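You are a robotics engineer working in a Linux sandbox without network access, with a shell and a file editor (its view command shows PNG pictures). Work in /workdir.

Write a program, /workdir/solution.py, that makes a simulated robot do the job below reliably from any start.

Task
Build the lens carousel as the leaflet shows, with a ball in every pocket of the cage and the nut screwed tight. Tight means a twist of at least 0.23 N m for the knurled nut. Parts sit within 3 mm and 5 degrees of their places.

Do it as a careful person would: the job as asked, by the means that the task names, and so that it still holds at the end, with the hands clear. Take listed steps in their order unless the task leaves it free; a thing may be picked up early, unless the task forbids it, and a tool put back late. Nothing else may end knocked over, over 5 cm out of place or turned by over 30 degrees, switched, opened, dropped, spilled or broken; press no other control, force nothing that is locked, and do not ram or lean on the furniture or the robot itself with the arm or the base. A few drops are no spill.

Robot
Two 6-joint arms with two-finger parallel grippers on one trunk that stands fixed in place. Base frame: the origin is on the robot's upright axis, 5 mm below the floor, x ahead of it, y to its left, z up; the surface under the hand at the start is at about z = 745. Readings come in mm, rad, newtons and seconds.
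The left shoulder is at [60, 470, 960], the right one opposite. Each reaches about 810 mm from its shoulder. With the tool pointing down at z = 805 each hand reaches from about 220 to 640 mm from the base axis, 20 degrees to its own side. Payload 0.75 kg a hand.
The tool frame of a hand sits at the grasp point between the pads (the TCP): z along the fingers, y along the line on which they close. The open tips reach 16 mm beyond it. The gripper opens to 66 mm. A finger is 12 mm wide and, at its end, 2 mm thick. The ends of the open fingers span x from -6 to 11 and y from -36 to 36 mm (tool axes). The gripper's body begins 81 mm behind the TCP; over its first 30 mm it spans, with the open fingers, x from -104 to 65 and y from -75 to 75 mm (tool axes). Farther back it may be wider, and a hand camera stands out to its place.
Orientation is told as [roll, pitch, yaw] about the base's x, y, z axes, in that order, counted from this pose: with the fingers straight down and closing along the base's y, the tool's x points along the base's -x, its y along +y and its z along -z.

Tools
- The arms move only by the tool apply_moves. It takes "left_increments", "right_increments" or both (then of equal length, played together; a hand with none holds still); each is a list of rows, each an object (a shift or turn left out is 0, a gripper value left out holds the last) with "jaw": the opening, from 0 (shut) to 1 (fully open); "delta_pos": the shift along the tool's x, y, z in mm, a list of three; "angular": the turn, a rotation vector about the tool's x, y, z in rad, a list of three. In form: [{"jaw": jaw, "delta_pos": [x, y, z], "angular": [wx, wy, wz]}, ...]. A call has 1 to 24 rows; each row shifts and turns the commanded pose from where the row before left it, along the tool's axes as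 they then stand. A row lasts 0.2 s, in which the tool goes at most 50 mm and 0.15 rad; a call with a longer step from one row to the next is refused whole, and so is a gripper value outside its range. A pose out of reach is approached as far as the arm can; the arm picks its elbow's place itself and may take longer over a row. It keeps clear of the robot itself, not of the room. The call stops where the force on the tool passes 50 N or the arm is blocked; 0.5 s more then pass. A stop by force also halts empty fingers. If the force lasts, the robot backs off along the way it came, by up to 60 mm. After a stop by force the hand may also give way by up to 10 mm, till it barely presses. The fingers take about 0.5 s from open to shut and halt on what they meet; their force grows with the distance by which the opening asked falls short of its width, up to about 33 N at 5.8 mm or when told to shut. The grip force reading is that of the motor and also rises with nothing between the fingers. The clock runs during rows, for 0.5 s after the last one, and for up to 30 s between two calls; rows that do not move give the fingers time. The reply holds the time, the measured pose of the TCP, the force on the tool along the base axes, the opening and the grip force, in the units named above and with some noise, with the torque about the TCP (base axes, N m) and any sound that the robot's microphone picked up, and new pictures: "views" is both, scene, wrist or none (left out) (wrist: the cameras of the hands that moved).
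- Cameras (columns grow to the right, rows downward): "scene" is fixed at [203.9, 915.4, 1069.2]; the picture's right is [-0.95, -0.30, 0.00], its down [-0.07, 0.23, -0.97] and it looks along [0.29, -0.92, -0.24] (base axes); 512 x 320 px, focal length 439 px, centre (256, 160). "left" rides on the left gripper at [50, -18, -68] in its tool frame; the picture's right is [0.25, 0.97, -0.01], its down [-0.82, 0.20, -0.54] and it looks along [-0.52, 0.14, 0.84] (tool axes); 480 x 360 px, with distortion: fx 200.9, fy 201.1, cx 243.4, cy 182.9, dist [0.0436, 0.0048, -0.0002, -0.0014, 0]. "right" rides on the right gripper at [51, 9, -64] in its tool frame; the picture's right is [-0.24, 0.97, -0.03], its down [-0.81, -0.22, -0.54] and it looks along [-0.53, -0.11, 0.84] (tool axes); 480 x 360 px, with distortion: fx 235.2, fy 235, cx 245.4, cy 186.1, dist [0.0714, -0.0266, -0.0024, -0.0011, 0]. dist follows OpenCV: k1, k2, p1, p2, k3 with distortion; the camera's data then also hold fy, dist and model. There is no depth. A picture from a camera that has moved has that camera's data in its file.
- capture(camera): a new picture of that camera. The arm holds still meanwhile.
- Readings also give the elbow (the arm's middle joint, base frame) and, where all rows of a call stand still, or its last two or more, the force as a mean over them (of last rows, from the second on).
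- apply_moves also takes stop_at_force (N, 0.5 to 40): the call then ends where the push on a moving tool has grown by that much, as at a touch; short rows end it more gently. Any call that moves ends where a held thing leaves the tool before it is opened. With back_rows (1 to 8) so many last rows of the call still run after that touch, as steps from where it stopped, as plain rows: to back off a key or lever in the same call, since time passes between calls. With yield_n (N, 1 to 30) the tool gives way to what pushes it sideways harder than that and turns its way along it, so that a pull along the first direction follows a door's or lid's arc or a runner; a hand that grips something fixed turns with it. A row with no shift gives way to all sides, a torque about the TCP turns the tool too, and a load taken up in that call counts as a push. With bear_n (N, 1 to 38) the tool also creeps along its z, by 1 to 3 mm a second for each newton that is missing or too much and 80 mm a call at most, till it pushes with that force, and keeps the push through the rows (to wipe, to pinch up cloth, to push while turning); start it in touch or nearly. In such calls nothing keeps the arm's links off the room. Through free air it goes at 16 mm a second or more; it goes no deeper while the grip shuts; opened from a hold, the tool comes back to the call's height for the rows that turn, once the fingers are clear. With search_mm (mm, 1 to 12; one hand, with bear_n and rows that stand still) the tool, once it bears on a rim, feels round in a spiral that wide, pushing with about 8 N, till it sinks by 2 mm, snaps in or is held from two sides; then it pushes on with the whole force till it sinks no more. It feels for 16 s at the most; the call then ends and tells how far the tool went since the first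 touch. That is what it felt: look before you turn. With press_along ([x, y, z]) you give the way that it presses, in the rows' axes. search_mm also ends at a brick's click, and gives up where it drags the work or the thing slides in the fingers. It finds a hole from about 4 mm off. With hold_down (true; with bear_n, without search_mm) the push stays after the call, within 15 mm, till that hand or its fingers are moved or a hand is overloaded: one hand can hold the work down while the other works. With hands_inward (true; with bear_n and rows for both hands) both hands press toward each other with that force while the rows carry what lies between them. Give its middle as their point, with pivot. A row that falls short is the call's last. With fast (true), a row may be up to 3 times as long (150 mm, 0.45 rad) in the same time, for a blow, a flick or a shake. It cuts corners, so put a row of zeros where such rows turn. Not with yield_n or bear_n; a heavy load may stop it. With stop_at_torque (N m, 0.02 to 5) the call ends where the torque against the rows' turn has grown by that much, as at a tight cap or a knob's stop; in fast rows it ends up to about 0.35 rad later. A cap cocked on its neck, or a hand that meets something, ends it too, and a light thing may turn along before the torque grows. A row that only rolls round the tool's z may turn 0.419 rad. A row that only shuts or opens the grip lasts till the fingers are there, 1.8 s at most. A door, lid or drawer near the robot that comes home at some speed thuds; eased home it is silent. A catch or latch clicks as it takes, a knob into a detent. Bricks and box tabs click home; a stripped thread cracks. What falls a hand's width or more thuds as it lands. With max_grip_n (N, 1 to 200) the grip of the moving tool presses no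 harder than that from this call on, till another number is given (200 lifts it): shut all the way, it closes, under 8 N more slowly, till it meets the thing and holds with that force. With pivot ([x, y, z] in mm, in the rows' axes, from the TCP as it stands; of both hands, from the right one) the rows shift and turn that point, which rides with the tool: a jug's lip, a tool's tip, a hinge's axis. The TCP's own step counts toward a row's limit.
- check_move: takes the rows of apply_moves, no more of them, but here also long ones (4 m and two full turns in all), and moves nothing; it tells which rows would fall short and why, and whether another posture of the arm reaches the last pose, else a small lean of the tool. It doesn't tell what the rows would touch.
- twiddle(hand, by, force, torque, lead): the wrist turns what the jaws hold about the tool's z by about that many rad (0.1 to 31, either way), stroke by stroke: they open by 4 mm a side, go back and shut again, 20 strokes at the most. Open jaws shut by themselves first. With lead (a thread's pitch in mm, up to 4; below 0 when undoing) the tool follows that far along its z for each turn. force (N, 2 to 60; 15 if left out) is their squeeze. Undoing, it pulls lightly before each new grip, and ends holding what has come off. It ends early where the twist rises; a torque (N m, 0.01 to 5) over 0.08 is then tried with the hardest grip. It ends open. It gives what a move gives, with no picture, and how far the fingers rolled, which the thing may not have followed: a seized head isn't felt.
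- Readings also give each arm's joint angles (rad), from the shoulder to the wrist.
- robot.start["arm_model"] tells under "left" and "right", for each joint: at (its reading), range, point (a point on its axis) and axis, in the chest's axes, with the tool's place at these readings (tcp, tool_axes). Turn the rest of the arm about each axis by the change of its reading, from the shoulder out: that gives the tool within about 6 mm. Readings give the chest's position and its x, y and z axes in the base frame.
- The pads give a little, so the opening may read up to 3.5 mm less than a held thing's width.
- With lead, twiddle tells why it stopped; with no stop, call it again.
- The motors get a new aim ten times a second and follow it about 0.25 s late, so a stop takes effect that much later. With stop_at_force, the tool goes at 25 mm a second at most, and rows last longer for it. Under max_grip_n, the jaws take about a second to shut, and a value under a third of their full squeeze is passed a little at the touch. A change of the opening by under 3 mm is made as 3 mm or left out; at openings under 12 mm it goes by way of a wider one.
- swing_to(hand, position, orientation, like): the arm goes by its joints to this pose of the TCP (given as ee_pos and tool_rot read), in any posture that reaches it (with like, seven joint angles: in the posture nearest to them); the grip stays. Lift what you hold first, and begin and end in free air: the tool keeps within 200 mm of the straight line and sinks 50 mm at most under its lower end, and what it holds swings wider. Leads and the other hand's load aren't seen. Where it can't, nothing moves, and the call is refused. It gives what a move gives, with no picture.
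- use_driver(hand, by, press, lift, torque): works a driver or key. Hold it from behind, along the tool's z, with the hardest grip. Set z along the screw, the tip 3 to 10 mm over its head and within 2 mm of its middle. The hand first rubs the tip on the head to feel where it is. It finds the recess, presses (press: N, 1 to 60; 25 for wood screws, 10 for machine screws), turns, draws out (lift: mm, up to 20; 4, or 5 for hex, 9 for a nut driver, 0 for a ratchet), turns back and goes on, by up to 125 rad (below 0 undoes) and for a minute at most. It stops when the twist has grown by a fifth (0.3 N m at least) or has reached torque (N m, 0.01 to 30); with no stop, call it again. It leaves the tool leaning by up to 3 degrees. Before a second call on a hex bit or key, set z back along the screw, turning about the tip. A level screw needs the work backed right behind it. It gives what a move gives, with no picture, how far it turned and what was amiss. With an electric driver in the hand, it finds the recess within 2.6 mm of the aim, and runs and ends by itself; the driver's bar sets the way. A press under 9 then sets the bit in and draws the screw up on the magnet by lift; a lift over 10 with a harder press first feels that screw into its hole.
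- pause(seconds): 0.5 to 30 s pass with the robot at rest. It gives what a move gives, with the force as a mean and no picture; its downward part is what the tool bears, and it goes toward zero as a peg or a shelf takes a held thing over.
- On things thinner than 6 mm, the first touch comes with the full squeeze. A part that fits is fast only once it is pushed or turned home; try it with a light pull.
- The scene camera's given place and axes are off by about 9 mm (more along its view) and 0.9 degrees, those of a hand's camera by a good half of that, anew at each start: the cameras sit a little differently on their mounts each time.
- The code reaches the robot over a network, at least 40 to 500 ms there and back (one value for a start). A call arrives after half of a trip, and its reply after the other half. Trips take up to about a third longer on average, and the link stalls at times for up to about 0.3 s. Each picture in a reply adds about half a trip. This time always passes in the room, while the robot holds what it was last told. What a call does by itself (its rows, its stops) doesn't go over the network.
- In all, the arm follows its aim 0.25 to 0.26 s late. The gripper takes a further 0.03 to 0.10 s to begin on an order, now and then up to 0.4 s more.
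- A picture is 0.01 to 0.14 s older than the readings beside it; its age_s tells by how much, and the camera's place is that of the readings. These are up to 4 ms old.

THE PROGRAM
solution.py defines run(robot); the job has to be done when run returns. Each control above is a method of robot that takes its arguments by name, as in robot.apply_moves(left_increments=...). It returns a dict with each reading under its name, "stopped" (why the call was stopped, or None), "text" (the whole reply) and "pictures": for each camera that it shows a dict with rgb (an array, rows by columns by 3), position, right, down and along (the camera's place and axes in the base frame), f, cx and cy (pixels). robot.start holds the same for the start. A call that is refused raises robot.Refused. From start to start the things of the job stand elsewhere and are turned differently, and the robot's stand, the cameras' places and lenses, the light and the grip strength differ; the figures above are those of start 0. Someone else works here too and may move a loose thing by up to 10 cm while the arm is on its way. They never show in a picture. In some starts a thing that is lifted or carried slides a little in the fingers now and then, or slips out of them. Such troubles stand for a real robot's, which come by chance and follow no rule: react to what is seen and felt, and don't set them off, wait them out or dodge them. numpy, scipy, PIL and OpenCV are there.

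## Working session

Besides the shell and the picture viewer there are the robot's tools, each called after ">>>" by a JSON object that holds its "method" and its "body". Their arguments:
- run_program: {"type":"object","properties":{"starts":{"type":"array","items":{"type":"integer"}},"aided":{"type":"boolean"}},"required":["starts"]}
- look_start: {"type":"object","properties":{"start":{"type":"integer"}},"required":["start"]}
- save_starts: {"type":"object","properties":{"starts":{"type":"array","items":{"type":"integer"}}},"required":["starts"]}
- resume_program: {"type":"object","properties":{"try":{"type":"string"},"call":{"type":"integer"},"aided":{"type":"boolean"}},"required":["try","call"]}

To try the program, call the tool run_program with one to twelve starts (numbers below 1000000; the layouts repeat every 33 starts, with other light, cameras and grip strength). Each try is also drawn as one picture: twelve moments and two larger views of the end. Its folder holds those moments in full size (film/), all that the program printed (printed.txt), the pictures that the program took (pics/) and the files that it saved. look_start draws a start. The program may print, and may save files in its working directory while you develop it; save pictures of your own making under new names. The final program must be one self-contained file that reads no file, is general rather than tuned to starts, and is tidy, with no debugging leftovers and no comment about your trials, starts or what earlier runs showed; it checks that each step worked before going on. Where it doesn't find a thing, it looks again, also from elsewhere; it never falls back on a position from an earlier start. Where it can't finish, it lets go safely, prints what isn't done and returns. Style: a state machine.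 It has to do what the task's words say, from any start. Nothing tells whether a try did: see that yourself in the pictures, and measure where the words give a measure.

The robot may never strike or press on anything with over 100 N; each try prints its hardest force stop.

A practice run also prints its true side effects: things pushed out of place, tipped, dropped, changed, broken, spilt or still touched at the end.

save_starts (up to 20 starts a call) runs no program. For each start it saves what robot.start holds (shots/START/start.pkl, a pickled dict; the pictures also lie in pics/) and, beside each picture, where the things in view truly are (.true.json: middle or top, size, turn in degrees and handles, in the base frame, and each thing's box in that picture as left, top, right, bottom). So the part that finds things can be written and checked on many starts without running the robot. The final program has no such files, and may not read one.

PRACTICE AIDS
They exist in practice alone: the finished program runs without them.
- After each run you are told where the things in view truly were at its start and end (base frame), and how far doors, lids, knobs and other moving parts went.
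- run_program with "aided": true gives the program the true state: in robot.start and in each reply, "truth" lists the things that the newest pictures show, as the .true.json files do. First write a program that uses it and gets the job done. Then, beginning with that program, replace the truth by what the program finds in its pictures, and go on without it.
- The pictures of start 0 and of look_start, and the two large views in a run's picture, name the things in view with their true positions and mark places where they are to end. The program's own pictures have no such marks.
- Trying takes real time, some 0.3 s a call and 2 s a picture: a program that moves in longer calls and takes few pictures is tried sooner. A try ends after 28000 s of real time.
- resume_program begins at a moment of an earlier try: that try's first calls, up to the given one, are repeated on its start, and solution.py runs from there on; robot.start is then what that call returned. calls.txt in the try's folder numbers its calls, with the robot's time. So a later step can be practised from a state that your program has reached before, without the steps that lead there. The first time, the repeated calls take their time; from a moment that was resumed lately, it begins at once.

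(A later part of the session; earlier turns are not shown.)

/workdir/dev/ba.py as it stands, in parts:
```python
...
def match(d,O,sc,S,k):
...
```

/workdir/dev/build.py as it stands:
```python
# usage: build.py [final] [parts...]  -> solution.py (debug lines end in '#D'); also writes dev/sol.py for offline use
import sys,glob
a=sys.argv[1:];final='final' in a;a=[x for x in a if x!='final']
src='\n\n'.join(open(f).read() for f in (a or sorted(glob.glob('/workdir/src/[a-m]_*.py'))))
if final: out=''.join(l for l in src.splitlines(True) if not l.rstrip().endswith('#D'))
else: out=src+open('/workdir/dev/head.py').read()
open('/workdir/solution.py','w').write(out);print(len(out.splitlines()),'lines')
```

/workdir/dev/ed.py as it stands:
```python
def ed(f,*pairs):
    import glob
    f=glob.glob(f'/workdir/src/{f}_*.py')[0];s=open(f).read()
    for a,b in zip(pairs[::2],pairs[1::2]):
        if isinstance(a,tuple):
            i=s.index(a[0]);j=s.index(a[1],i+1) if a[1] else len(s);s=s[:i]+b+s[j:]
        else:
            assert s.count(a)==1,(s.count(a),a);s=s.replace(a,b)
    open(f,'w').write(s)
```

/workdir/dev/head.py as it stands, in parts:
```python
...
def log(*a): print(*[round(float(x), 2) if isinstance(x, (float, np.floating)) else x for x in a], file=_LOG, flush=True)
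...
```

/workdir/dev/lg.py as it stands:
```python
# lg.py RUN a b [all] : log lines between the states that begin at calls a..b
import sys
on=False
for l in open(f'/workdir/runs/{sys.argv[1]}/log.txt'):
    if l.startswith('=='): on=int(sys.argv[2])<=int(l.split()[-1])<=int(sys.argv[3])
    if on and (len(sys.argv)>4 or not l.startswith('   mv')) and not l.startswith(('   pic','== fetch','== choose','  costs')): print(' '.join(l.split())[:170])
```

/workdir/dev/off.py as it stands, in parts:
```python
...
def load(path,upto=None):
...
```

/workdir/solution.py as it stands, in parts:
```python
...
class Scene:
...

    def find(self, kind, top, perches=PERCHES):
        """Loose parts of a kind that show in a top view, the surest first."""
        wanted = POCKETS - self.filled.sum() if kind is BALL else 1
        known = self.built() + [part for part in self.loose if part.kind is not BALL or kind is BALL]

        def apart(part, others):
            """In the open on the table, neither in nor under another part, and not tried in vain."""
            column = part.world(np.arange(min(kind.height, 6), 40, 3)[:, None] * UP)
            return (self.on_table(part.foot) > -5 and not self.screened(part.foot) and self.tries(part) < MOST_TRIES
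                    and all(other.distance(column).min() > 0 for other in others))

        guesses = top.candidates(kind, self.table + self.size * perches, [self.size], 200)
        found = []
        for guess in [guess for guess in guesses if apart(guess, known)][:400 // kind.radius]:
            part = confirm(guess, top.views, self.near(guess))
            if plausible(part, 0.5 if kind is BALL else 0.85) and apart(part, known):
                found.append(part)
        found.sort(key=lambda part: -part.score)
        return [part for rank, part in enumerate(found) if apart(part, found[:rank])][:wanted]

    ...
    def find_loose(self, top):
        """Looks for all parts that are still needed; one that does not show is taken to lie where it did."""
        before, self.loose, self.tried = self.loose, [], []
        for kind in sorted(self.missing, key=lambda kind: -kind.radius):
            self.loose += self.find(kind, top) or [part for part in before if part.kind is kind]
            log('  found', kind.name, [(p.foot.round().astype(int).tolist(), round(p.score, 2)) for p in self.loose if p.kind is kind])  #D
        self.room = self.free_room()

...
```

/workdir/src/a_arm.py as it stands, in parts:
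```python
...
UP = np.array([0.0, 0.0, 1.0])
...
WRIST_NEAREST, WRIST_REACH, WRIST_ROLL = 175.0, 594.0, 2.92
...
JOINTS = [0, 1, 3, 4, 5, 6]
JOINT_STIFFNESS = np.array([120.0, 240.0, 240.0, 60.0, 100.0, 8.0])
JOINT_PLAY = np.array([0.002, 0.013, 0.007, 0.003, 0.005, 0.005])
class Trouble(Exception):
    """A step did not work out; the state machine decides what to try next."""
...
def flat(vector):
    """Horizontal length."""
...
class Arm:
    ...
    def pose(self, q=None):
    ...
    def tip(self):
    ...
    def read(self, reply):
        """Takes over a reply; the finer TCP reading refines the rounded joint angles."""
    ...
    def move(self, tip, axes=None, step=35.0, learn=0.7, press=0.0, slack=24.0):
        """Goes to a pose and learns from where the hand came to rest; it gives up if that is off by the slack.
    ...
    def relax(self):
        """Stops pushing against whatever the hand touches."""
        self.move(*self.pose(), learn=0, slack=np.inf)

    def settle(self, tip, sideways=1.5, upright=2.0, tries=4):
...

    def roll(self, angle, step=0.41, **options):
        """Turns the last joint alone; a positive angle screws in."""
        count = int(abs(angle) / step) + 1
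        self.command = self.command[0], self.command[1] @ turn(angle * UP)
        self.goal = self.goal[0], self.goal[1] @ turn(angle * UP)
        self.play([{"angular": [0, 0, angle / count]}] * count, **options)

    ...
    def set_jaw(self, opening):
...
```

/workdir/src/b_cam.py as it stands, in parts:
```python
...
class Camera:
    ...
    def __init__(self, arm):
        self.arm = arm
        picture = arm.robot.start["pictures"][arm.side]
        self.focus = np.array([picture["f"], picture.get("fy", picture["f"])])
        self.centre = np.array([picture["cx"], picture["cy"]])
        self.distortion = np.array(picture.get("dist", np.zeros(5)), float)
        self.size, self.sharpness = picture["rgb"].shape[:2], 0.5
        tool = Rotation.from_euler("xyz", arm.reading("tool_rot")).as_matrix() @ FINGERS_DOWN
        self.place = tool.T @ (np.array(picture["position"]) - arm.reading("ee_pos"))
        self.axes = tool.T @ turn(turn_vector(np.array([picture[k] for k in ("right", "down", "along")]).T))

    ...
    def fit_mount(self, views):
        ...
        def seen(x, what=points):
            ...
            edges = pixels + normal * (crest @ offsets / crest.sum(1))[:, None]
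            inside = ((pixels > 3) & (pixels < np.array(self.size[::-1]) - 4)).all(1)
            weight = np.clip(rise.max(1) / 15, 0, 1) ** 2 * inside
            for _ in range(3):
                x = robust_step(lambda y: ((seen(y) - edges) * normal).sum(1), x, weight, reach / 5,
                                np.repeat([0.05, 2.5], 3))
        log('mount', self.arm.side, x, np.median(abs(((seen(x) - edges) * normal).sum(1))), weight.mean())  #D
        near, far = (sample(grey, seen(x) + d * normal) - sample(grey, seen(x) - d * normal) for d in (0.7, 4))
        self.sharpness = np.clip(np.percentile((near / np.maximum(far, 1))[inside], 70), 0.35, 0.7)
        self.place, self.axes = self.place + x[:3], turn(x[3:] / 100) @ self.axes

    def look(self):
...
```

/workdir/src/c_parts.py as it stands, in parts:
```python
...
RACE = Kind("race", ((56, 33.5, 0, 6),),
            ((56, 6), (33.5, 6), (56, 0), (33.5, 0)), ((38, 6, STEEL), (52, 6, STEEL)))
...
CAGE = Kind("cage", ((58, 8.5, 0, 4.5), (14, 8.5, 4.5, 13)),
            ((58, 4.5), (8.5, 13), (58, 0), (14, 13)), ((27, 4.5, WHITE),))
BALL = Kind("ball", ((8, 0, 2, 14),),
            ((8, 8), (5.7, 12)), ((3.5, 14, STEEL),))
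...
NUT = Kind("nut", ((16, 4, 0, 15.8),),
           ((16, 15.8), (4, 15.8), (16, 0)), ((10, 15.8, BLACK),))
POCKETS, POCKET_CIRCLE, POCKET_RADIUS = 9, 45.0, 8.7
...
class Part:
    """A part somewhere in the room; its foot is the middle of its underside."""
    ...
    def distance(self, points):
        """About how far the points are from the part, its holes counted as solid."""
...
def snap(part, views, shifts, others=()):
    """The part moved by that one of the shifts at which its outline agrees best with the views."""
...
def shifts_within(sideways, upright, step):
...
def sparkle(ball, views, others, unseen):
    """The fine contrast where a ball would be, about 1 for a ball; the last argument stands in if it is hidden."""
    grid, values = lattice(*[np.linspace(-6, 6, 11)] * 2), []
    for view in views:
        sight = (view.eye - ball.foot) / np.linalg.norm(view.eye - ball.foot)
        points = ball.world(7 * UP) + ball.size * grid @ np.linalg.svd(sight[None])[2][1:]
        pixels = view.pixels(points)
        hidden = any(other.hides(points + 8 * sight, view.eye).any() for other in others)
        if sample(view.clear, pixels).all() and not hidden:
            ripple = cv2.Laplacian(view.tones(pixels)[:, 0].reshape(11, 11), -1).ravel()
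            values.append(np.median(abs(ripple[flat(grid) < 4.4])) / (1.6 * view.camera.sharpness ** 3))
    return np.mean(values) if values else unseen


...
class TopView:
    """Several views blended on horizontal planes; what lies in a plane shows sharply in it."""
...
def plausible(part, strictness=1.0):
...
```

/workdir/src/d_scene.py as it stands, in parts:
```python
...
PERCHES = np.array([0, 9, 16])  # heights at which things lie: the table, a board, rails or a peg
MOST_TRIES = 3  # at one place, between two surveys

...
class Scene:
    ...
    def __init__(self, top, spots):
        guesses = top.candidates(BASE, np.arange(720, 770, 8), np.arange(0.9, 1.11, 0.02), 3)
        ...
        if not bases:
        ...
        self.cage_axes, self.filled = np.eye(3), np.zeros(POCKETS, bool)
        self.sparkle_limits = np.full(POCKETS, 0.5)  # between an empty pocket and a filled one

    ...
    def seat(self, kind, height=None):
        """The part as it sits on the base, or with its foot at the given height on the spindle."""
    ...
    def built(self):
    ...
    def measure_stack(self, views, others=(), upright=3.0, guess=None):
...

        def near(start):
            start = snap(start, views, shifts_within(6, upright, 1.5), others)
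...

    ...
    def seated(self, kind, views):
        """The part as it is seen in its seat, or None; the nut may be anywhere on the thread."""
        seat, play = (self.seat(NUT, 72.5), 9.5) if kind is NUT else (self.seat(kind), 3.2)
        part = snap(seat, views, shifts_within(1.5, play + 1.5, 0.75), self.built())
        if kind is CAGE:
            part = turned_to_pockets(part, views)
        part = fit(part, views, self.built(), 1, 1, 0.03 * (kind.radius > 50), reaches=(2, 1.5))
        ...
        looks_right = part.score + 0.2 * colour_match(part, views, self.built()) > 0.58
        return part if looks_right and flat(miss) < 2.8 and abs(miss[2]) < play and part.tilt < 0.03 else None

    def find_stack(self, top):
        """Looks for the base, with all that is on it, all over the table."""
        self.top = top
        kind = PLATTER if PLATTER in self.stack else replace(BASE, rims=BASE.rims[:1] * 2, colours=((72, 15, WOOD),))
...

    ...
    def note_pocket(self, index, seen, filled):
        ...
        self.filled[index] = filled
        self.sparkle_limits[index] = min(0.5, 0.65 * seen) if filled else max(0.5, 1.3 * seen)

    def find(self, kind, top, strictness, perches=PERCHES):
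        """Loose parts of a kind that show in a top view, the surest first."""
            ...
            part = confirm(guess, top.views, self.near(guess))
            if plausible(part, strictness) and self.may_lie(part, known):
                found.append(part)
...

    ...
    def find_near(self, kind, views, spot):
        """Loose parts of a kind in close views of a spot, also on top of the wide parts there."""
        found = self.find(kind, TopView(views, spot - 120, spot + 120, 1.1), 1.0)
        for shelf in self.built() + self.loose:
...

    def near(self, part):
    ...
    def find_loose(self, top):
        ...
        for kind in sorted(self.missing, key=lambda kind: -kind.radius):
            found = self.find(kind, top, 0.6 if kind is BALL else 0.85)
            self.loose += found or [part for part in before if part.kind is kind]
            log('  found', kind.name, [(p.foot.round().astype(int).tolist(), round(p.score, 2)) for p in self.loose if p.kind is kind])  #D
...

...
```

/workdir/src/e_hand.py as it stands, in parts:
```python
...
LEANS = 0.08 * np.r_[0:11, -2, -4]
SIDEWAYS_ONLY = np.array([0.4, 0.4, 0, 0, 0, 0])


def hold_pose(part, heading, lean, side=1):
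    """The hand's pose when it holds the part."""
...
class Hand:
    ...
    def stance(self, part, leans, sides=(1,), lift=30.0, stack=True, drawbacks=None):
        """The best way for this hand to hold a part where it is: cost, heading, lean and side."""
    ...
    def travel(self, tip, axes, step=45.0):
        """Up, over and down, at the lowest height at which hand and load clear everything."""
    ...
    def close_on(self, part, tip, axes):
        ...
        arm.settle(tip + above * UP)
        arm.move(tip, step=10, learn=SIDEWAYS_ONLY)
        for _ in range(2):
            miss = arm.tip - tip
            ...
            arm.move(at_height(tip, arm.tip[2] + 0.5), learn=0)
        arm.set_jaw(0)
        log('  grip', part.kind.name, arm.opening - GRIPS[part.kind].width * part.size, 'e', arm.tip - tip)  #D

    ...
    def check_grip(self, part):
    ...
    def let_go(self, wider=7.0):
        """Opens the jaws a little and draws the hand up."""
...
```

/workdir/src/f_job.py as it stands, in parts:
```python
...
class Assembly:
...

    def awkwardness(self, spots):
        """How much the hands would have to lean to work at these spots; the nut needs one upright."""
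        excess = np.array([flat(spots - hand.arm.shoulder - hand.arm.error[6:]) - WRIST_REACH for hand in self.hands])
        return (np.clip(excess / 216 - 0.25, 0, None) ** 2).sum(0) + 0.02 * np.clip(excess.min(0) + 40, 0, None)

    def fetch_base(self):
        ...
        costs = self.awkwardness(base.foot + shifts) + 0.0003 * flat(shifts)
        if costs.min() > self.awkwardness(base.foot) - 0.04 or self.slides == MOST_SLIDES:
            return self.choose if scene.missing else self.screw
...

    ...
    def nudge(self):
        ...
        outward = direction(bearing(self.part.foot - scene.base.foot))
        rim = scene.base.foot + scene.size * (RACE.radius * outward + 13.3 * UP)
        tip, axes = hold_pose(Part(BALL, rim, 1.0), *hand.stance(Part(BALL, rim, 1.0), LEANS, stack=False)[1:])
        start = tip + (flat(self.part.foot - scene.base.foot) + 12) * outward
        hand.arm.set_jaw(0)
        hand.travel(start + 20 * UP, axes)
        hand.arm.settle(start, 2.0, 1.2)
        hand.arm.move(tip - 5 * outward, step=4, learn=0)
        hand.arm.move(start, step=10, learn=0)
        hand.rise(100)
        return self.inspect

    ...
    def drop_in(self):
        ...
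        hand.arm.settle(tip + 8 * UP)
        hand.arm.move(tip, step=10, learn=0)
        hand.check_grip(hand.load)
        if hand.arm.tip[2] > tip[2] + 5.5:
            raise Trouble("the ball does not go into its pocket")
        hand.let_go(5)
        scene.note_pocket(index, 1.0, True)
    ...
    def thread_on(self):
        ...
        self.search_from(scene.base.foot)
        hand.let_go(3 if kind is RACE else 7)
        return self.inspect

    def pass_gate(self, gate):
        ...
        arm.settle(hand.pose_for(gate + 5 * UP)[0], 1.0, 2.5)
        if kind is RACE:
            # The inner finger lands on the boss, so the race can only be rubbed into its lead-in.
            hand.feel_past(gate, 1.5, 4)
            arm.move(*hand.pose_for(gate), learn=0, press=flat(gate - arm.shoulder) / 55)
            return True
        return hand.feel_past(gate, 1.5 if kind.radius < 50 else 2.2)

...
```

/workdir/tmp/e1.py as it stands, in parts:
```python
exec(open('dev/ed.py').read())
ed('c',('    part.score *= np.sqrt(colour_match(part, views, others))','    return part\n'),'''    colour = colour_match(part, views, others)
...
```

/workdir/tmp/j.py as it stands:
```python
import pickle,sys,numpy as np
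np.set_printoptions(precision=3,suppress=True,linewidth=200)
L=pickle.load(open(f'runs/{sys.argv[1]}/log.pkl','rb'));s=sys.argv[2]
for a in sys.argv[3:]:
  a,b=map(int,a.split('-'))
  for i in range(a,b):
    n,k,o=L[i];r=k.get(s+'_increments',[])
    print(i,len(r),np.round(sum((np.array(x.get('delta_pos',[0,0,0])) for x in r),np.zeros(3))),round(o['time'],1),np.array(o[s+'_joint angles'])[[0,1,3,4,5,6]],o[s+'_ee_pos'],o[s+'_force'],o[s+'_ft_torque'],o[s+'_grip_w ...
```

```bash
cd /workdir && cat > tmp/e.py <<'E'
exec(open('dev/ed.py').read())
ed('b',"        self.sharpness = np.clip(np.percentile((near / np.maximum(far, 1))[inside], 70), 0.35, 0.7)\n",'''        sharpness = np.clip(np.percentile((near / np.maximum(far, 1))[inside], 70), 0.35, 0.7)
        self.acuity = 0.3 * (sharpness / 0.6) ** 1.5 * (self.focus[0] / 220) ** 2.3
''','''        self.size, self.sharpness = picture["rgb"].shape[:2], 0.5
''','''        self.size = picture["rgb"].shape[:2]
        self.acuity = 0.3  # the fine contrast with which it shows a polished ball
''')
ed('c','(1.6 * view.camera.sharpness ** 3)','view.camera.acuity')
ed('d','np.full(POCKETS, 0.5)  # between an empty pocket and a filled one','np.full(POCKETS, SPARKLE_LIMIT)','min(0.5, 0.65 * seen) if filled else max(0.5, 1.3 * seen)','min(SPARKLE_LIMIT, 0.7 * seen) if filled else max(SPARKLE_LIMIT, 1.3 * seen)',
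'MOST_TRIES = 3','SPARKLE_LIMIT = 0.43  # between an empty pocket and a filled one\nMOST_TRIES = 3',
('        found = self.find(kind, TopView(views, spot - 120','    def near('),'''        found = self.find(kind, TopView(views, spot - 100, spot + 100, 1.1))
        for shelf in self.built() + self.loose:
            if not found and shelf.kind.radius > 50 and flat(shelf.foot - spot) < 90:
                tops = (shelf.foot[2] - self.table) / self.size + np.array(shelf.kind.tubes)[:2, 3]
                found = [part for part in self.find(kind, TopView(views, shelf.foot - 110, shelf.foot + 110, 1.1), tops)
                         if shelf.distance(part.foot) < 3 + kind.radius / 3 and plausible(part)]
        return found

''','def find(self, kind, top, strictness, perches','def find(self, kind, top, perches','plausible(part, strictness)','plausible(part, 0.6 if kind is BALL else 0.85)',
'''found = self.find(kind, top, 0.6 if kind is BALL else 0.85)
            self.loose += found or''','self.loose += self.find(kind, top) or')
ed('d','found = self.find(kind, TopView(views, spot - 100, spot + 100, 1.1))','found = self.find(kind, TopView(views, spot - 85 - kind.radius, spot + 85 + kind.radius, 1.1))')
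E
python tmp/e.py; sed -i 's/vars(v.camera).update(d\[.cam.\]);/vars(v.camera).update(d["cam"]);v.camera.acuity=d["cam"].get("acuity",0.3*(d["cam"].get("sharpness",.58)\/.58)**1.5*(v.camera.focus[0]\/220)**2.3);/' dev/off.py; python dev/lg.py 022_start51 70 95 a | tail -24; python dev/lg.py 022_start51 130 222 | grep -v 'seat?\|== insp';  python dev/lg.py 022_start47 90 100 a | tail -16
```

```text
load race [ 0.1 -0.5 0.7] at [ 6.1 -44.1 2.6] tilt 1.74 score 0.62 [421.4 49.6 846.3] [(418, 50, 850, 0, 168)]
stack [419.8 51.3 745.9] moved [-0.4 -0.2 0. ] 0.63 [(417, 51, 748, 0, -71)]
mv r [377.7 64.4 843.8] e [2.5 0. 1.8] trim [2.3 2.8 9.5] F [0.5, 1.3, -1.0] 21.4
mv r [377.7 64.4 778. ] e [ 0.7 -0.3 1.5] trim [0.6 2.8 8.3] F [0.8, -0.1, -0.1] 21.4
mv r [377.7 64.4 767. ] e [0.8 0.1 3. ] trim [0.3 2.9 7.7] F [0.7, -0.4, 0.9] 21.4
past race 0 [ 0.2 -0.7 -3.1] [(417, 52, 765, 2, 167)] [(417, 52, 748, 0, -71)]
mv r [377.7 64.4 773. ] e [-0.1 -0.6 -4. ] trim [0.3 2.9 7.7] F [3.2, 3.7, 8.4] 21.4 press 11.516827442575963
mv r [375.5 64. 845.9] e [ -2.7 -2.7 -14.2] trim [0.3 2.9 7.7] F [0.7, 0.3, -8.2] 26.5
== inspect right race 167.2 83
mv r [364.6 21.7 861.9] e [4.1 3.2 9.4] trim [ 2.3 4.8 13.3] F [-3.8, -7.8, -0.7] 65.9
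mv r [411.5 -10.9 861.9] e [4.2 0.5 3.1] trim [-0.6 2.6 7.7] F [1.9, 3.1, -1.2] 65.9
stack [431.4 47.3 746.4] moved [11.6 -4. 0.4] 0.52 [(428, 47, 748, 0, -69)]
seat? race [ 0.5 1.4 -0.3] 0.69 0.17 0.8 [(442, 43, 772, 5, 167)]
mv r [ 280. -500. 976.4] e [-2.8 4.6 3.9] trim [-3.5 2.2 5.6] F [2.1, 0.0, 0.4] 65.9
== inspect left race 126.6 89
mv l [423.8 101.4 871.1] e [-4.1 0. -1.8] trim [0.9 0.4 1.6] F [-3.4, 3.8, 0.0] 65.9
mv l [378.7 61.8 871.1] e [-0. -0.3 -1.5] trim [3.8 0.4 2.9] F [3.6, -3.7, -0.9] 65.9
stack [431.2 45.8 748.1] moved [-0.2 -1.5 1.8] 0.59 [(428, 47, 748, 0, -69)]
seat? race [ 1.6 -1.9 4.6] 1.2 0.23 0.68 [(442, 43, 772, 5, 167)]
stuck? [11.4 -3.5 21.3] 0.52
== nudge left race 185.7 93
mv l [500.6 28.1 816.1] e [ 2.9 1.1 -1.1] trim [3.8 0.7 4. ] F [-6.1, 5.0, 0.2] 0.0
mv l [502.4 26.3 786. ] e [ 0.3 -0.7 0.2] trim [ 1.8 -0.1 4.7] F [0.9, -1.6, 1.5] 0.0
!! TROUBLE the left hand cannot get there
shift [-10. 5. 0.] [634.0, 554.0]
grip base -0.6 e [-0.4 -0. -1.1]
stack [424.6 50.7 747.8] moved [ 0. -0. 0.4] 0.6 [(422, 52, 748, 0, -69)]
== take left race 266.3 148
close race [439.7 46.4 768.5] d [-4.4 4.7 -0.3] 4.41 0.7 lead 0.74 [(437, 47, 772, 5, 168)]
plan 0.56 [-124. 32. 100.]
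grip race -1.06 e [-0.1 0.6 -2.3]
load race [0.5 0.5 0.6] at [ 2.1 -42.8 0.5] tilt 6.11 score 0.67 [438.9 48.7 792. ] [(436, 49, 796, 6, 168)]
== thread_on left race 287.1 163
load race [-0.2 0.1 0.3] at [ 1.9 -42.7 0.9] tilt 0.21 score 0.63 [425.6 49.7 849.4] [(422, 50, 850, 1, -170)]
stack [424.3 50.8 747.8] moved [-0.3 0.2 0. ] 0.71 [(421, 52, 748, 0, -69)]
stack [419.9 50.9 748. ] moved [-4.4 0.1 0.2] 0.72 [(417, 52, 748, 0, -66)]
stuck? [-0.3 0.7 16.7] 0.77
== take left race 314.1 183
close race [419.4 51.7 764. ] d [-0.1 0.1 -0.7] 1.32 0.79 lead 0.77 [(417, 53, 764, 0, -167)]
plan 1.54 [ -46.1 64. -100. ]
grip race -21.66 e [ 2.8 -2. 4.3]
!! TROUBLE the race is not in the fingers
== recover left race 333.3 196
stack [418.9 44.7 748.2] moved [-1. -6.2 0.3] 0.7 [(416, 46, 748, 0, -66)]
== take left race 344.5 203
close race [418.9 45.6 764.4] d [-0.5 -6.2 0.5] 1.45 0.81 lead 0.79 [(417, 47, 764, 0, -167)]
plan 1.67 [ -6.9 72. -100. ]
grip race -21.66 e [5.6 1.9 2.9]
!! TROUBLE the race is not in the fingers
== recover left race 363.9 216
stack [421.5 31.3 748.1] moved [ 2.6 -13.4 -0.2] 0.69 [(419, 32, 748, 0, -66)]
== nudge right race 159.2 91
mv r [352.4 -89.3 810.6] e [-1.4 0.5 -1.8] trim [-1.2 2.1 6.6] F [3.0, 3.0, -1.9] 0.0
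mv r [352.4 -89.3 780.8] e [-1.5 1. 3.8] trim [-0.2 1.8 7.9] F [0.9, 1.6, 1.6] 0.0
mv r [352.4 -89.3 760.8] e [-1. 0.5 1.2] trim [0.8 1. 5.2] F [-1.4, -1.7, 1.0] 0.0
mv r [352.4 -89.3 760.8] e [-0. 1.2 1.2] trim [1.2 0.9 4.8] F [0.5, -0.7, 1.1] 0.0
mv r [363.1 -73.8 760.8] e [-1.8 -2.1 2.1] trim [1.2 0.5 4.4] F [-5.8, -7.6, 5.2] 0.0
mv r [352.4 -89.3 760.8] e [0.3 1.9 1.2] trim [1.2 0.5 4.4] F [3.7, 4.7, -2.6] 0.0
mv r [352.7 -87.4 842.6] e [0.6 1. 0.9] trim [1.2 0.5 4.4] F [-0.2, 0.6, -1.9] 0.0
== inspect right race 170.0 99
mv r [403.4 -66.1 857.1] e [-0.9 -1.9 -0. ] trim [ 0.8 -0.2 3.8] F [-3.3, -4.0, -0.4] 65.6
mv r [355.6 -29.9 857.1] e [-2. 1.2 -0.4] trim [1.4 1.1 3.8] F [-3.3, -4.4, -0.2] 65.6
stack [398.1 -22.6 742.5] moved [ 4.5 6.8 -0.2] 0.78 [(396, -26, 740, 0, -103)]
seat? race [-0.7 -0.9 3. ] 1.56 0.71 1.0 [(396, -25, 758, 0, -28)]
```

```bash
cd /workdir && cat > tmp/st.py <<'E'
import re,glob,numpy as np,ast
from collections import defaultdict
R=defaultdict(list)
for f in sorted(glob.glob('runs/02[1-9]_*/log.txt')):
    b=None;seen=set()
    for l in open(f):
        if l.startswith('  stack'):
            t=ast.literal_eval(l[l.rindex(' [(')+1:]) if '[(' in l else None;b=t[0] if t else None
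        m=re.match(r'  seat\? (\w+) \[(.*?)\] (\S+) (\S+) (\S+) (.*)',l)
        if m and b and m[6]!='[]':
            t=ast.literal_eval(m[6])[0];d=np.hypot(t[0]-b[0],t[1]-b[1]);v=[float(x) for x in m[2].split()]
            if d<8 and (m[1],t) not in seen:
                seen.add((m[1],t));R[m[1],bool(t[3]>1 or d>2.5)].append((round(np.hypot(*v[:2]),1),v[2],float(m[3]),float(m[4]),float(m[5])))
for k,v in sorted(R.items()):
    v=np.array(v);print(k,len(v),'min',v.min(0),'max',v.max(0),'look',(v[:,3]+.2*v[:,4]).min().round(2))
    if k[0]=='race': print(v[:,:3].T)
E
python tmp/st.py; python dev/lg.py 022_start51 355 380 a | cut -c1-140 | head -16
```

```text
('bush', False) 16 min [ 0.2  -2.7   0.    0.63  0.09] max [1.9  1.3  0.   0.82 1.  ] look 0.65
('cage', False) 16 min [0.   0.7  0.12 0.52 1.  ] max [2.1  1.7  0.77 0.88 1.  ] look 0.72
('disc', False) 15 min [ 0.1  -0.9   0.24  0.44  0.98] max [1.9  1.2  0.89 0.73 1.  ] look 0.64
('nut', False) 26 min [ 0.2  -8.4   0.    0.56  0.41] max [2.6  6.4  0.   0.74 1.  ] look 0.75
('platter', False) 15 min [ 0.2  -0.7   0.04  0.75  1.  ] max [1.7  1.   0.65 0.85 1.  ] look 0.95
('race', False) 19 min [ 0.3  -2.7   0.18  0.67  0.99] max [1.9  3.   1.97 0.91 1.  ] look 0.87
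[[ 1.3   1.2   1.1   0.5   0.6   0.6   1.1   1.2   0.6   0.3   1.3   1.9
   1.1   0.9   0.4   0.7   0.8   0.5   1.  ]
 [ 1.5   1.9   1.3   1.4   2.9   1.2   0.8   1.5   2.7   1.9   2.    2.7
   3.    1.8   2.2   1.5  -1.   -2.7   0.1 ]
 [ 0.7   0.67  0.95  0.44  0.34  1.57  1.47  0.79  0.38  0.21  0.18  1.73
   1.56  0.4   1.72  0.23  1.97  1.73  1.19]]
('race', True) 3 min [ 2.4  -1.8   0.9   0.61  0.99] max [2.8  4.6  2.13 0.75 1.  ] look 0.81
[[ 2.7   2.4   2.8 ]
 [ 4.6   4.5  -1.8 ]
 [ 2.13  0.9   1.13]]
('washer', False) 15 min [ 0.1  -0.    0.    0.34  0.09] max [1.8 2.3 0.  0.8 1. ] look 0.41
== drop_in left ball 579.8 355
mv l [300. 338.8 830.5] e [-1.1 1.3 -1.1] trim [ 0.8 2.5 -2. ] F [0.4, -0.6, -2.2] 14.1
mv l [451.7 20.9 830.5] e [-1.6 1.2 -4.3] trim [ 1.6 1.6 -1.2] F [-5.3, 5.9, 0.4] 14.1
mv l [451.7 20.9 804.2] e [ 2.5 0.3 -0.6] trim [2.7 0.8 1.9] F [-0.1, -0.3, 1.0] 14.1
load ball [-0.1 -0. 0. ] at [-0.6 -0.3 4.3] tilt 4.46 score 0.47 [454.3 20.9 797.1] [(451, 23, 807, 127, -83)]
stack [413.7 38.9 748.2] moved [ 0.1 -1.3 -0. ] 0.66 [(410, 42, 748, 0, -65)]
mv l [451.7 19.6 784.2] e [ 0.1 1.7 -3.4] trim [1. 0.6 2.3] F [0.2, -0.4, 1.1] 14.1
mv l [451.7 19.6 784.2] e [-1.4 2.7 -8.2] trim [0.9 0. 3.5] F [2.5, -2.4, -2.0] 14.1
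mv l [451.7 19.6 784.2] e [-0.6 1.6 -4.4] trim [ 1.4 -0.9 6.3] F [1.2, -0.4, -1.7] 14.1
mv l [451.7 19.6 784.2] e [-0.2 0.7 -1.5] trim [ 1.6 -1.5 7.8] F [1.6, -1.8, -3.8] 14.1
mv l [451.7 19.6 776.2] e [ 1.3 -2.7 6.4] trim [ 1.7 -1.7 8.4] F [1.2, -0.6, 0.6] 14.1
!! TROUBLE the ball does not go into its pocket
== recover left ball 594.9 364
mv l [453. 16.9 830.4] e [ 1.4 -1. -1.8] trim [ 1.7 -1.7 8.4] F [0.4, -0.8, -2.6] 14.1
mv l [297.7 340. 830.4] e [ 0.2 -3.9 11.5] trim [ 0.7 -1. 9.7] F [2.8, -1.4, -0.5] 14.1
mv l [297.7 340. 790.4] e [-2.9 -0.5 4.5] trim [0.6 1.7 4.1] F [-0.4, 0.2, 1.6] 14.1
```

```bash
cd /workdir && python dev/lg.py 022_start44 39 100 a | grep 'shift\|stack\|grip base' -A1 | grep -v 'seat?\|^--' | cut -c1-120; grep -B7 'held up' runs/022_start50/log.txt | awk '{$1=$1};1'; python dev/lg.py 022_start50 800 870 | grep 'shift\|stack'; python dev/lg.py 022_start36 77 100 | cut -c1-140
```

```text
stack [474.8 180.9 738. ] moved [-1.1 -0.2 0.4] 0.77 [(480, 181, 738, 0, -103)]
shift [-125. 5. 0.] [717.0, 406.0]
mv l [474.8 180.9 835.8] e [-3.4 -3.3 -0.1] trim [-0.8 -4.4 4.3] F [-3.7, 1.6, -0.3] 30.0
grip base -0.29 e [-0.9 -0.1 -0.9]
mv l [349.8 185.9 769.8] e [ 4.2 6.1 -3.4] trim [-0.4 -2.9 4.1] F [5.0, -0.9, -7.4] 5.2
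stack [361. 187.3 738.2] moved [ 7.1 -4.7 0.3] 0.8 [(366, 188, 738, 0, -98)]
shift [-10. -15. 0.] [705.0, 416.0]
mv l [361. 187.3 836.1] e [-1.7 2.1 -0. ] trim [-0.8 -2.3 3.6] F [-3.4, 1.9, -0.1] 29.6
grip base -0.29 e [ 0.1 -0.5 0.4]
mv l [351. 172.3 770.1] e [10.1 14.3 0.3] trim [ 0. -3.7 3.9] F [-2.8, 11.0, 5.0] 7.2
stack [361.2 187.3 738.1] moved [-0.2 0.5 -0.2] 0.82 [(366, 188, 738, 0, -98)]
shift [-10. -15. 0.] [705.0, 416.0]
mv l [361.2 187.3 835.9] e [ 0.9 -1.1 -0.3] trim [-2.3 -3.2 3.1] F [-2.3, 1.7, 1.1] 30.0
grip base -0.29 e [-0.5 0.1 0. ]
mv l [351.2 172.3 769.9] e [ 9.6 15.1 -0.1] trim [-1.8 -3.8 3. ] F [-1.9, 9.9, 4.4] 7.2
stack [361.4 187.7 738.1] moved [0.4 0.1 0.1] 0.82 [(366, 188, 738, 0, -98)]
shift [-10. -15. 0.] [706.0, 416.0]
mv l [361.4 187.7 835.9] e [-0.8 -1.1 -0.4] trim [ 1.6 -4.5 3.6] F [-1.9, 1.9, 0.4] 30.0
grip base -0.29 e [ 0.9 -1.2 0.5]
mv l [351.4 172.7 769.9] e [10.6 13.8 0.7] trim [-0.3 -3.5 3.8] F [-1.7, 7.5, 2.8] 7.2
mv l [403.8 36.4 811.3] e [-0.3 0.2 -0. ] trim [-2.4 -1. 1.9] F [4.6, -4.3, -0.6] 28.5
mv l [402.9 35.7 809.7] e [ 0. -0. -0.6] trim [-2.4 -1. 1.9] F [-0.2, -1.5, 1.1] 42.5
mv l [401.1 34.6 808.4] e [0. 0.1 0.1] trim [-2.5 -0.9 2.1] F [-0.9, 1.9, 2.3] 28.5 press 3
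roll -2.84 0.0 [404.7 35. 806.8] [0.6, -1.4, -0.7]
mv l [404.7 35. 806.8] e [-1.8 2.2 0.2] trim [-2.5 -0.9 2.1] F [-5.4, 6.4, -9.7] 28.5
mv l [403.6 34.2 808.6] e [-27.7 -21.3 5.5] trim [-2.5 -0.9 2.1] F [-8.1, -0.1, 14.0] 40.9
mv l [375.9 12.9 814.1] e [-0.9 -0.1 0.3] trim [-2.5 -0.9 2.1] F [-5.5, 5.8, 5.5] 42.2
!! TROUBLE the left hand is held up
stack [418.3 10.9 736.5] moved [-0.3 -0. -0.2] 0.84 [(418, 11, 737, 0, -70)]
shift [-10. 30. 0.] [618.0, 553.0]
stack [406.1 34.3 736.5] moved [ 1.6 -1.2 -0.1] 0.78 [(405, 34, 737, 0, -72)]
shift [0. 5. 0.] [616.0, 553.0]
stack [405.8 34.1 736.3] moved [ 0.2 -1.4 -0.1] 0.8 [(405, 34, 737, 0, -72)]
shift [0. 5. 0.] [615.0, 553.0]
stack [405.4 34.4 736.7] moved [ 0.5 -0.4 0.4] 0.77 [(405, 34, 737, 0, -72)]
shift [-5. 0. 0.] [608.0, 553.0]
stack [405.5 33.9 736.6] moved [ 0.8 -0.6 -0.1] 0.81 [(405, 34, 737, 0, -72)]
== thread_on right race 150.7 77
stop right stopped in row 3 (right hand): the held thing left the tool; the commanded pose is now the measured one
!! TROUBLE stopped in row 3 (right hand): the held thing left the tool; the commanded pose is now the measured one
== recover right race 152.6 78
== inspect right race 155.1 80
stack [372.8 33.9 750.2] moved [ 0.2 -0.3 0.3] 0.79 [(378, 37, 748, 0, -60)]
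seat? race [ 0.2 0.4 -2.6] 0.3 0.33 0.0 [(495, -211, 766, 0, 110)]
== inspect left race 95.6 86
stack [371.5 31.9 748.9] moved [-1.3 -2. -1.3] 0.73 [(378, 37, 748, 0, -60)]
seat? race [ 1.4 -0.7 -3.6] 0.63 0.26 0.0 [(495, -211, 766, 0, 110)]
stuck? [ 1. -0.6 13.3] 0.0
== search left race 174.9 90
search [ 490.8 -219.6 757.9] [([486.0, -217.0, 767.0], 0.81)] [(495, -211, 766, 0, 110)]
== take right race 186.0 95
close race [ 485.8 -217. 767.2] d [ 0.1 -0. -0.1] 1.08 0.83 lead 0.81 [(495, -211, 766, 0, 110)]
plan 0.08 [153.6 8. 100. ]
grip race -1.37 e [ 0.4 -0. -1. ]
load race [ 1. -0.3 0.2] at [ 1.8 -46.5 0.8] tilt 0.75 score 0.7 [ 482.5 -219.8 791.7] [(493, -213, 790, 1, 109)]
```

```bash
cd /workdir && grep -A1 'held up' runs/022_start50/log.txt | tail -1; python tmp/j.py 022_start50 left 787-801; python - <<'E'
import pickle
L=pickle.load(open('runs/022_start46/log.pkl','rb'))
for i,(n,k,o) in enumerate(L):
    if o.get('stopped'): print(i,o['stopped']);j=i
import os;os.system(f'python tmp/j.py 022_start46 left {j-1}-{j+3}')
E
```

```text
== recover left [] 986.3 795
787 1 [0. 0. 0.] 972.7 [0.892 0.85  1.014 0.031 1.293 2.834] [400.0, 39.2, 826.9] [0.6, -0.7, 4.0] [-0.01, -0.04, -0.01] 28.5
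788 1 [0. 2. 1.] 973.5 [0.892 0.853 1.009 0.028 1.299 2.845] [400.0, 39.2, 827.0] [-0.9, 1.9, 2.3] [-0.3, 0.04, -0.03] 28.5
789 24 [0. 0. 0.] 978.8 [ 0.89   0.86   0.998  0.024  1.299 -2.845] [402.6, 38.7, 825.3] [0.6, -1.4, -0.7] [-0.15, -0.2, 0.0] 28.5
790 1 [  7.   1. -17.] 979.6 [ 0.89   0.862  0.997  0.026  1.314 -2.845] [400.9, 40.7, 825.7] [-5.4, 6.4, -9.7] [-0.13, -0.05, 0.02] 28.5
791 1 [0. 0. 0.] 980.6 [ 0.89   0.862  0.986  0.026  1.316 -2.845] [402.4, 39.2, 828.1] [-1.2, 1.3, -1.5] [0.02, 0.03, -0.02] 42.5
792 14 [0. 0. 0.] 984.0 [0.949 0.855 0.986 0.042 1.312 2.836] [375.0, 16.4, 832.6] [-4.8, -5.4, 3.3] [0.08, -0.08, -0.1] 41.2
793 4 [-8. -1. 16.] 985.6 [0.946 0.848 0.998 0.045 1.306 2.779] [375.2, 17.9, 832.6] [-8.1, -0.1, 14.0] [-0.07, -0.28, 0.01] 40.9
794 1 [12. 33. -6.] 986.3 [0.948 0.848 0.997 0.045 1.309 2.777] [374.5, 17.8, 832.9] [-5.5, 5.8, 5.5] [-0.08, -0.16, 0.01] 42.2
795 1 [0. 0. 0.] 988.2 [0.955 0.848 0.997 0.051 1.306 2.777] [370.4, 14.3, 832.8] [0.6, -2.8, 1.4] [0.05, -0.02, -0.03] 53.9
796 2 [  7.   9. -39.] 989.1 [0.958 0.834 0.96  0.044 1.372 2.794] [369.2, 15.1, 851.1] [0.2, -1.7, -3.3] [-0.08, 0.0, 0.0] 54.2
797 1 [0. 0. 0.] 989.9 [0.958 0.829 0.96  0.04  1.372 2.794] [369.8, 15.1, 854.0] [0.3, -2.2, -1.1] [0.0, 0.0, -0.02] 66.0
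798 23 [-8. 22. -8.] 995.1 [0.941 0.679 1.206 0.026 1.269 0.061] [361.4, 48.7, 864.0] [2.0, -3.2, -0.6] [-0.03, -0.07, 0.02] 66.0
799 1 [0. 0. 0.] 996.1 [0.941 0.679 1.206 0.026 1.269 0.061] [361.4, 48.7, 864.0] [2.8, -3.2, -1.1] [-0.05, -0.04, 0.02] 66.0
800 2 [-0. 58.  8.] 997.3 [ 0.822  0.681  1.199  0.028  1.283 -0.051] [407.8, 87.7, 864.7] [-3.8, 3.9, -1.0] [-0.05, -0.08, -0.04] 66.0
570 1 [-3.  2. 10.] 904.0 [ 0.848  0.815  1.04  -0.044  1.293  2.845] [427.5, 66.1, 838.4] [2.8, -4.2, 6.6] [0.01, 0.41, 0.04] 31.8
571 24 [0. 0. 0.] 905.4 [ 0.85   0.815  1.04  -0.045  1.292  2.496] [426.9, 65.2, 838.5] [1.3, -2.7, 4.7] [-0.07, 0.44, -0.3] 31.1
572 1 [0. 0. 0.] 906.6 [ 0.85   0.815  1.04  -0.047  1.292  2.532] [427.2, 65.5, 838.5] [0.7, -0.7, 0.1] [0.03, 0.05, -0.02] 43.4
573 2 [ -1.  -3. -34.] 907.8 [ 0.85   0.782  1.037 -0.045  1.33   2.536] [424.8, 67.5, 857.9] [0.5, -0.2, -1.9] [-0.02, -0.11, -0.01] 43.4
571 stopped in row 3 (left hand): the torque grew by the amount asked; the commanded pose is now the measured one
```

```bash
cd /workdir && python - <<'E'
import pickle,re
for s in (33,36,41,44,46,47,48,50,51):
    L=pickle.load(open(f'runs/022_start{s}/log.pkl','rb'));l=[l.split() for l in open(f'runs/022_start{s}/log.txt') if l.startswith('== tighten')][-1];h=l[2];c=int(l[5])
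    e=max(i for i in range(c,len(L)) if L[i][2][h+'_grip_width']<36);f=min(i for i in range(c,len(L)) if L[i][2][h+'_grip_width']<36)
    print(s,L[f][2][h+'_joint angles'][6],[(L[i][2][h+'_joint angles'][6],L[i][2][h+'_ft_torque'][2],round(L[i][2][h+'_force'][2])) for i in range(e-1,e+2)])
print(L[e][2].keys()); print([t for t in L[40][2].get('truth') or L[2][2].get('truth') if 'nut' in t['name'] or 'base' in t['name']])
E
tail -3 runs/022_start46/printed.txt
```

```text
33 2.838 [(2.311, 0.31, 22), (2.309, -0.01, 0), (2.318, -0.04, -2)]
36 2.838 [(2.403, 0.31, 15), (2.403, 0.05, -2), (2.4, -0.01, -1)]
41 2.834 [(2.485, 0.31, 13), (2.487, -0.01, -4), (2.487, -0.01, -2)]
44 2.848 [(2.307, 0.32, 21), (2.306, 0.0, -3), (2.306, 0.01, -2)]
46 2.84 [(2.723, 0.32, 19), (2.721, 0.0, -7), (2.723, -0.01, -1)]
47 -2.845 [(-2.548, 0.33, 18), (-2.546, -0.03, -1), (-2.546, -0.01, -3)]
48 2.843 [(2.555, 0.32, 18), (2.555, 0.0, -1), (2.562, 0.02, -3)]
50 2.847 [(2.662, 0.32, 20), (2.66, 0.0, 1), (2.66, 0.0, -1)]
51 2.854 [(2.679, 0.31, 22), (2.679, 0.03, -1), (2.67, 0.02, -2)]
dict_keys(['stopped', 'time', 'left_ee_pos', 'left_tool_rot', 'left_force', 'left_ft_torque', 'left_grip_width', 'left_finger_force', 'left_joint angles', 'left_elbow', 'right_ee_pos', 'right_tool_rot', 'right_force', 'right_ft_torque', 'right_grip_width', 'right_finger_force', 'right_joint angles', 'right_elbow', "left joints allow a turn about the tool's z of", 'chest position', 'chest axes', 'truth', 'pictures'])
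[{'name': 'spindle base', 'centre': [490.0, 14.0, 789.0], 'size': [166.0, 166.0, 82.0], 'yaw': -72.0, 'tilt': 0, 'foot_top_z': [748.0, 830.0]}, {'name': 'knurled nut', 'centre': [390.0, -358.0, 764.0], 'size': [31.0, 30.0, 16.0], 'yaw': 92.0, 'tilt': 0, 'foot_top_z': [757.0, 772.0]}]
The carousel is built and the nut is tight.
```

View /workdir/runs/022_start46/film.png

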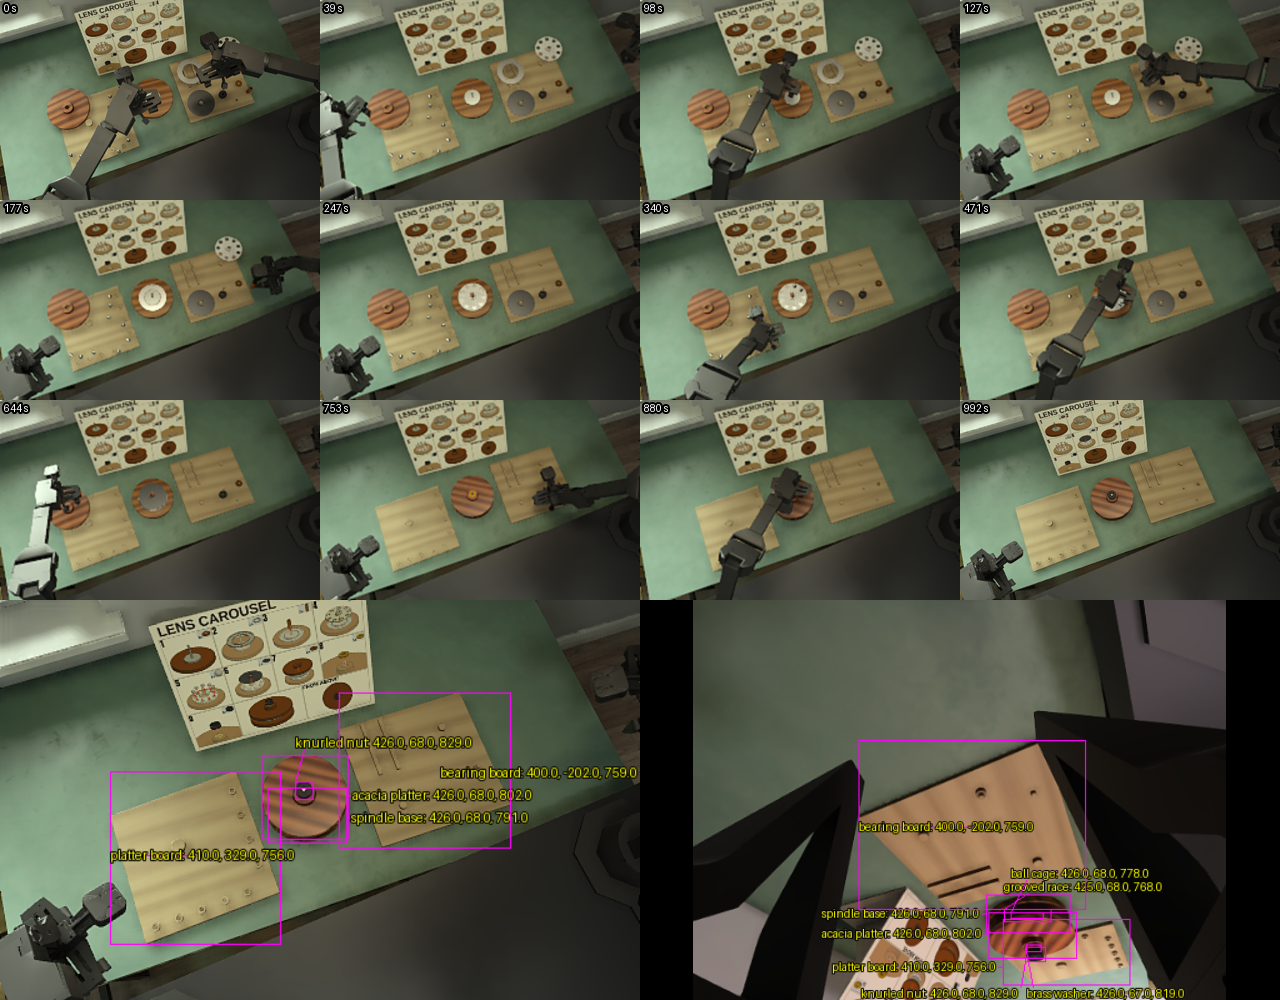

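```bash
cd /workdir && grep '  tighten' runs/022_start33/log.txt | awk '{printf "%s:%s ",$2,$3}'; cat > tmp/e.py <<'E'
exec(open('dev/ed.py').read())
ed('a','''        self.move(*self.pose(), learn=0, slack=np.inf)
''','''        self.bend, self.flank = np.zeros(6), np.zeros(6)
        self.move(*self.pose(), learn=0, slack=np.inf)
''','''    def roll(self''','''    def descend(self, tip):
        """Goes down to a place without bearing on what is in the way; returns by how much it stays above."""
        self.move(tip, step=10, learn=SIDEWAYS_ONLY)
        for _ in range(2):
            miss = self.tip - tip
            if flat(miss) > 1.8 or abs(miss[2]) > 1.3:
                self.move(self.goal[0] - np.clip(miss[2], -1.5, 2) * UP, learn=SIDEWAYS_ONLY)
        short = self.tip[2] - tip[2]
        if self.tip[2] > self.goal[0][2] + 4:
            self.move(tip + (short + 0.5) * UP, learn=0)
        return short

    def roll(self''','JOINT_STIFFNESS =','SIDEWAYS_ONLY = np.array([0.4, 0.4, 0, 0, 0, 0])\nJOINT_STIFFNESS =')
ed('e','SIDEWAYS_ONLY = np.array([0.4, 0.4, 0, 0, 0, 0])\n','',
('        arm.move(tip, step=10, learn=SIDEWAYS_ONLY)\n        for _','        arm.set_jaw(0)'),'''        if arm.descend(tip) > 4.5:
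            raise Trouble(f"the fingers do not get down beside the {part.kind.name}")
''')
ed('d',('        return part if looks_right','\n\n    def find_stack'),'        return part if looks_right and np.hypot(flat(miss) / sideways, (miss[2] - 0.8) / upright) < 1 else None',
('        seat, play =','        if kind is CAGE:\n            part = turned'),'''        seat = self.seat(kind, 72 if kind is NUT else None)
        sideways, upright = {RACE: (2.6, 5.0), NUT: (5.0, 11.0)}.get(kind, (4.0, 4.5))
        part = snap(seat, views, shifts_within(1.5, upright, 0.75), self.built())
''')
ed('f','''        hand.arm.move(tip, step=10, learn=0)
        hand.check_grip(hand.load)
        if hand.arm.tip[2] > tip[2] + 5.5:
            raise Trouble("the ball does not go into its pocket")
''','''        if hand.arm.descend(tip) > 5:
            raise Trouble("the ball does not go into its pocket")
        hand.check_grip(hand.load)
''','''        hand.let_go(3 if kind is RACE else 7)
''','''        if kind is RACE:
            hand.load = None
            hand.arm.set_jaw(hand.arm.opening + 5)
            hand.arm.move(hand.arm.tip + 2 * UP, learn=0)
        hand.let_go(12 if kind is RACE else 7)
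''',('''        rim = scene.base.foot + scene.size''','        hand.arm.move(start, step=10'),'''        rim = scene.base.foot + scene.size * (RACE.radius * outward + 13.3 * UP)
        ends = [Part(BALL, rim + way * outward, 1.0) for way in (flat(self.part.foot - scene.base.foot) + 12, -5)]
        plan = hand.stance(max(ends, key=lambda end: flat(end.foot - hand.arm.shoulder)), LEANS, stack=False)[1:]
        (start, axes), (finish, _) = (hold_pose(end, *plan) for end in ends)
        hand.arm.set_jaw(0)
        hand.travel(start + 20 * UP, axes)
        hand.arm.descend(start)
        hand.arm.move(finish, step=4, learn=0)
''','''    def awkwardness(self, spots):''','''    def awkwardness(self, spots, allowance=0.0):''',
('        excess = np.array','        return (np.clip(excess'),'''        excess = np.array([flat(spots - hand.arm.shoulder - hand.arm.error[6:]) for hand in self.hands])
        excess -= WRIST_REACH + allowance
''','self.awkwardness(base.foot) - 0.04','self.awkwardness(base.foot, 12) - 0.04')
E
python tmp/e.py; python dev/build.py
```

```text
283.73:0.13 283.13:0.21 280.65:0.22 278.72:0.3 275.92:0.29 273.72:0.31 271.53:0.33 269.65:0.38 267.54:0.39 264.37:0.34 261.32:0.29 259.23:0.36 257.12:0.41 253.82:0.35 251.56:0.32 248.97:0.39 246.86:0.34 244.47:0.44 242.12:0.39 239.68:0.45 236.8:0.44 234.41:0.42 232.27:0.42 1806 lines
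```

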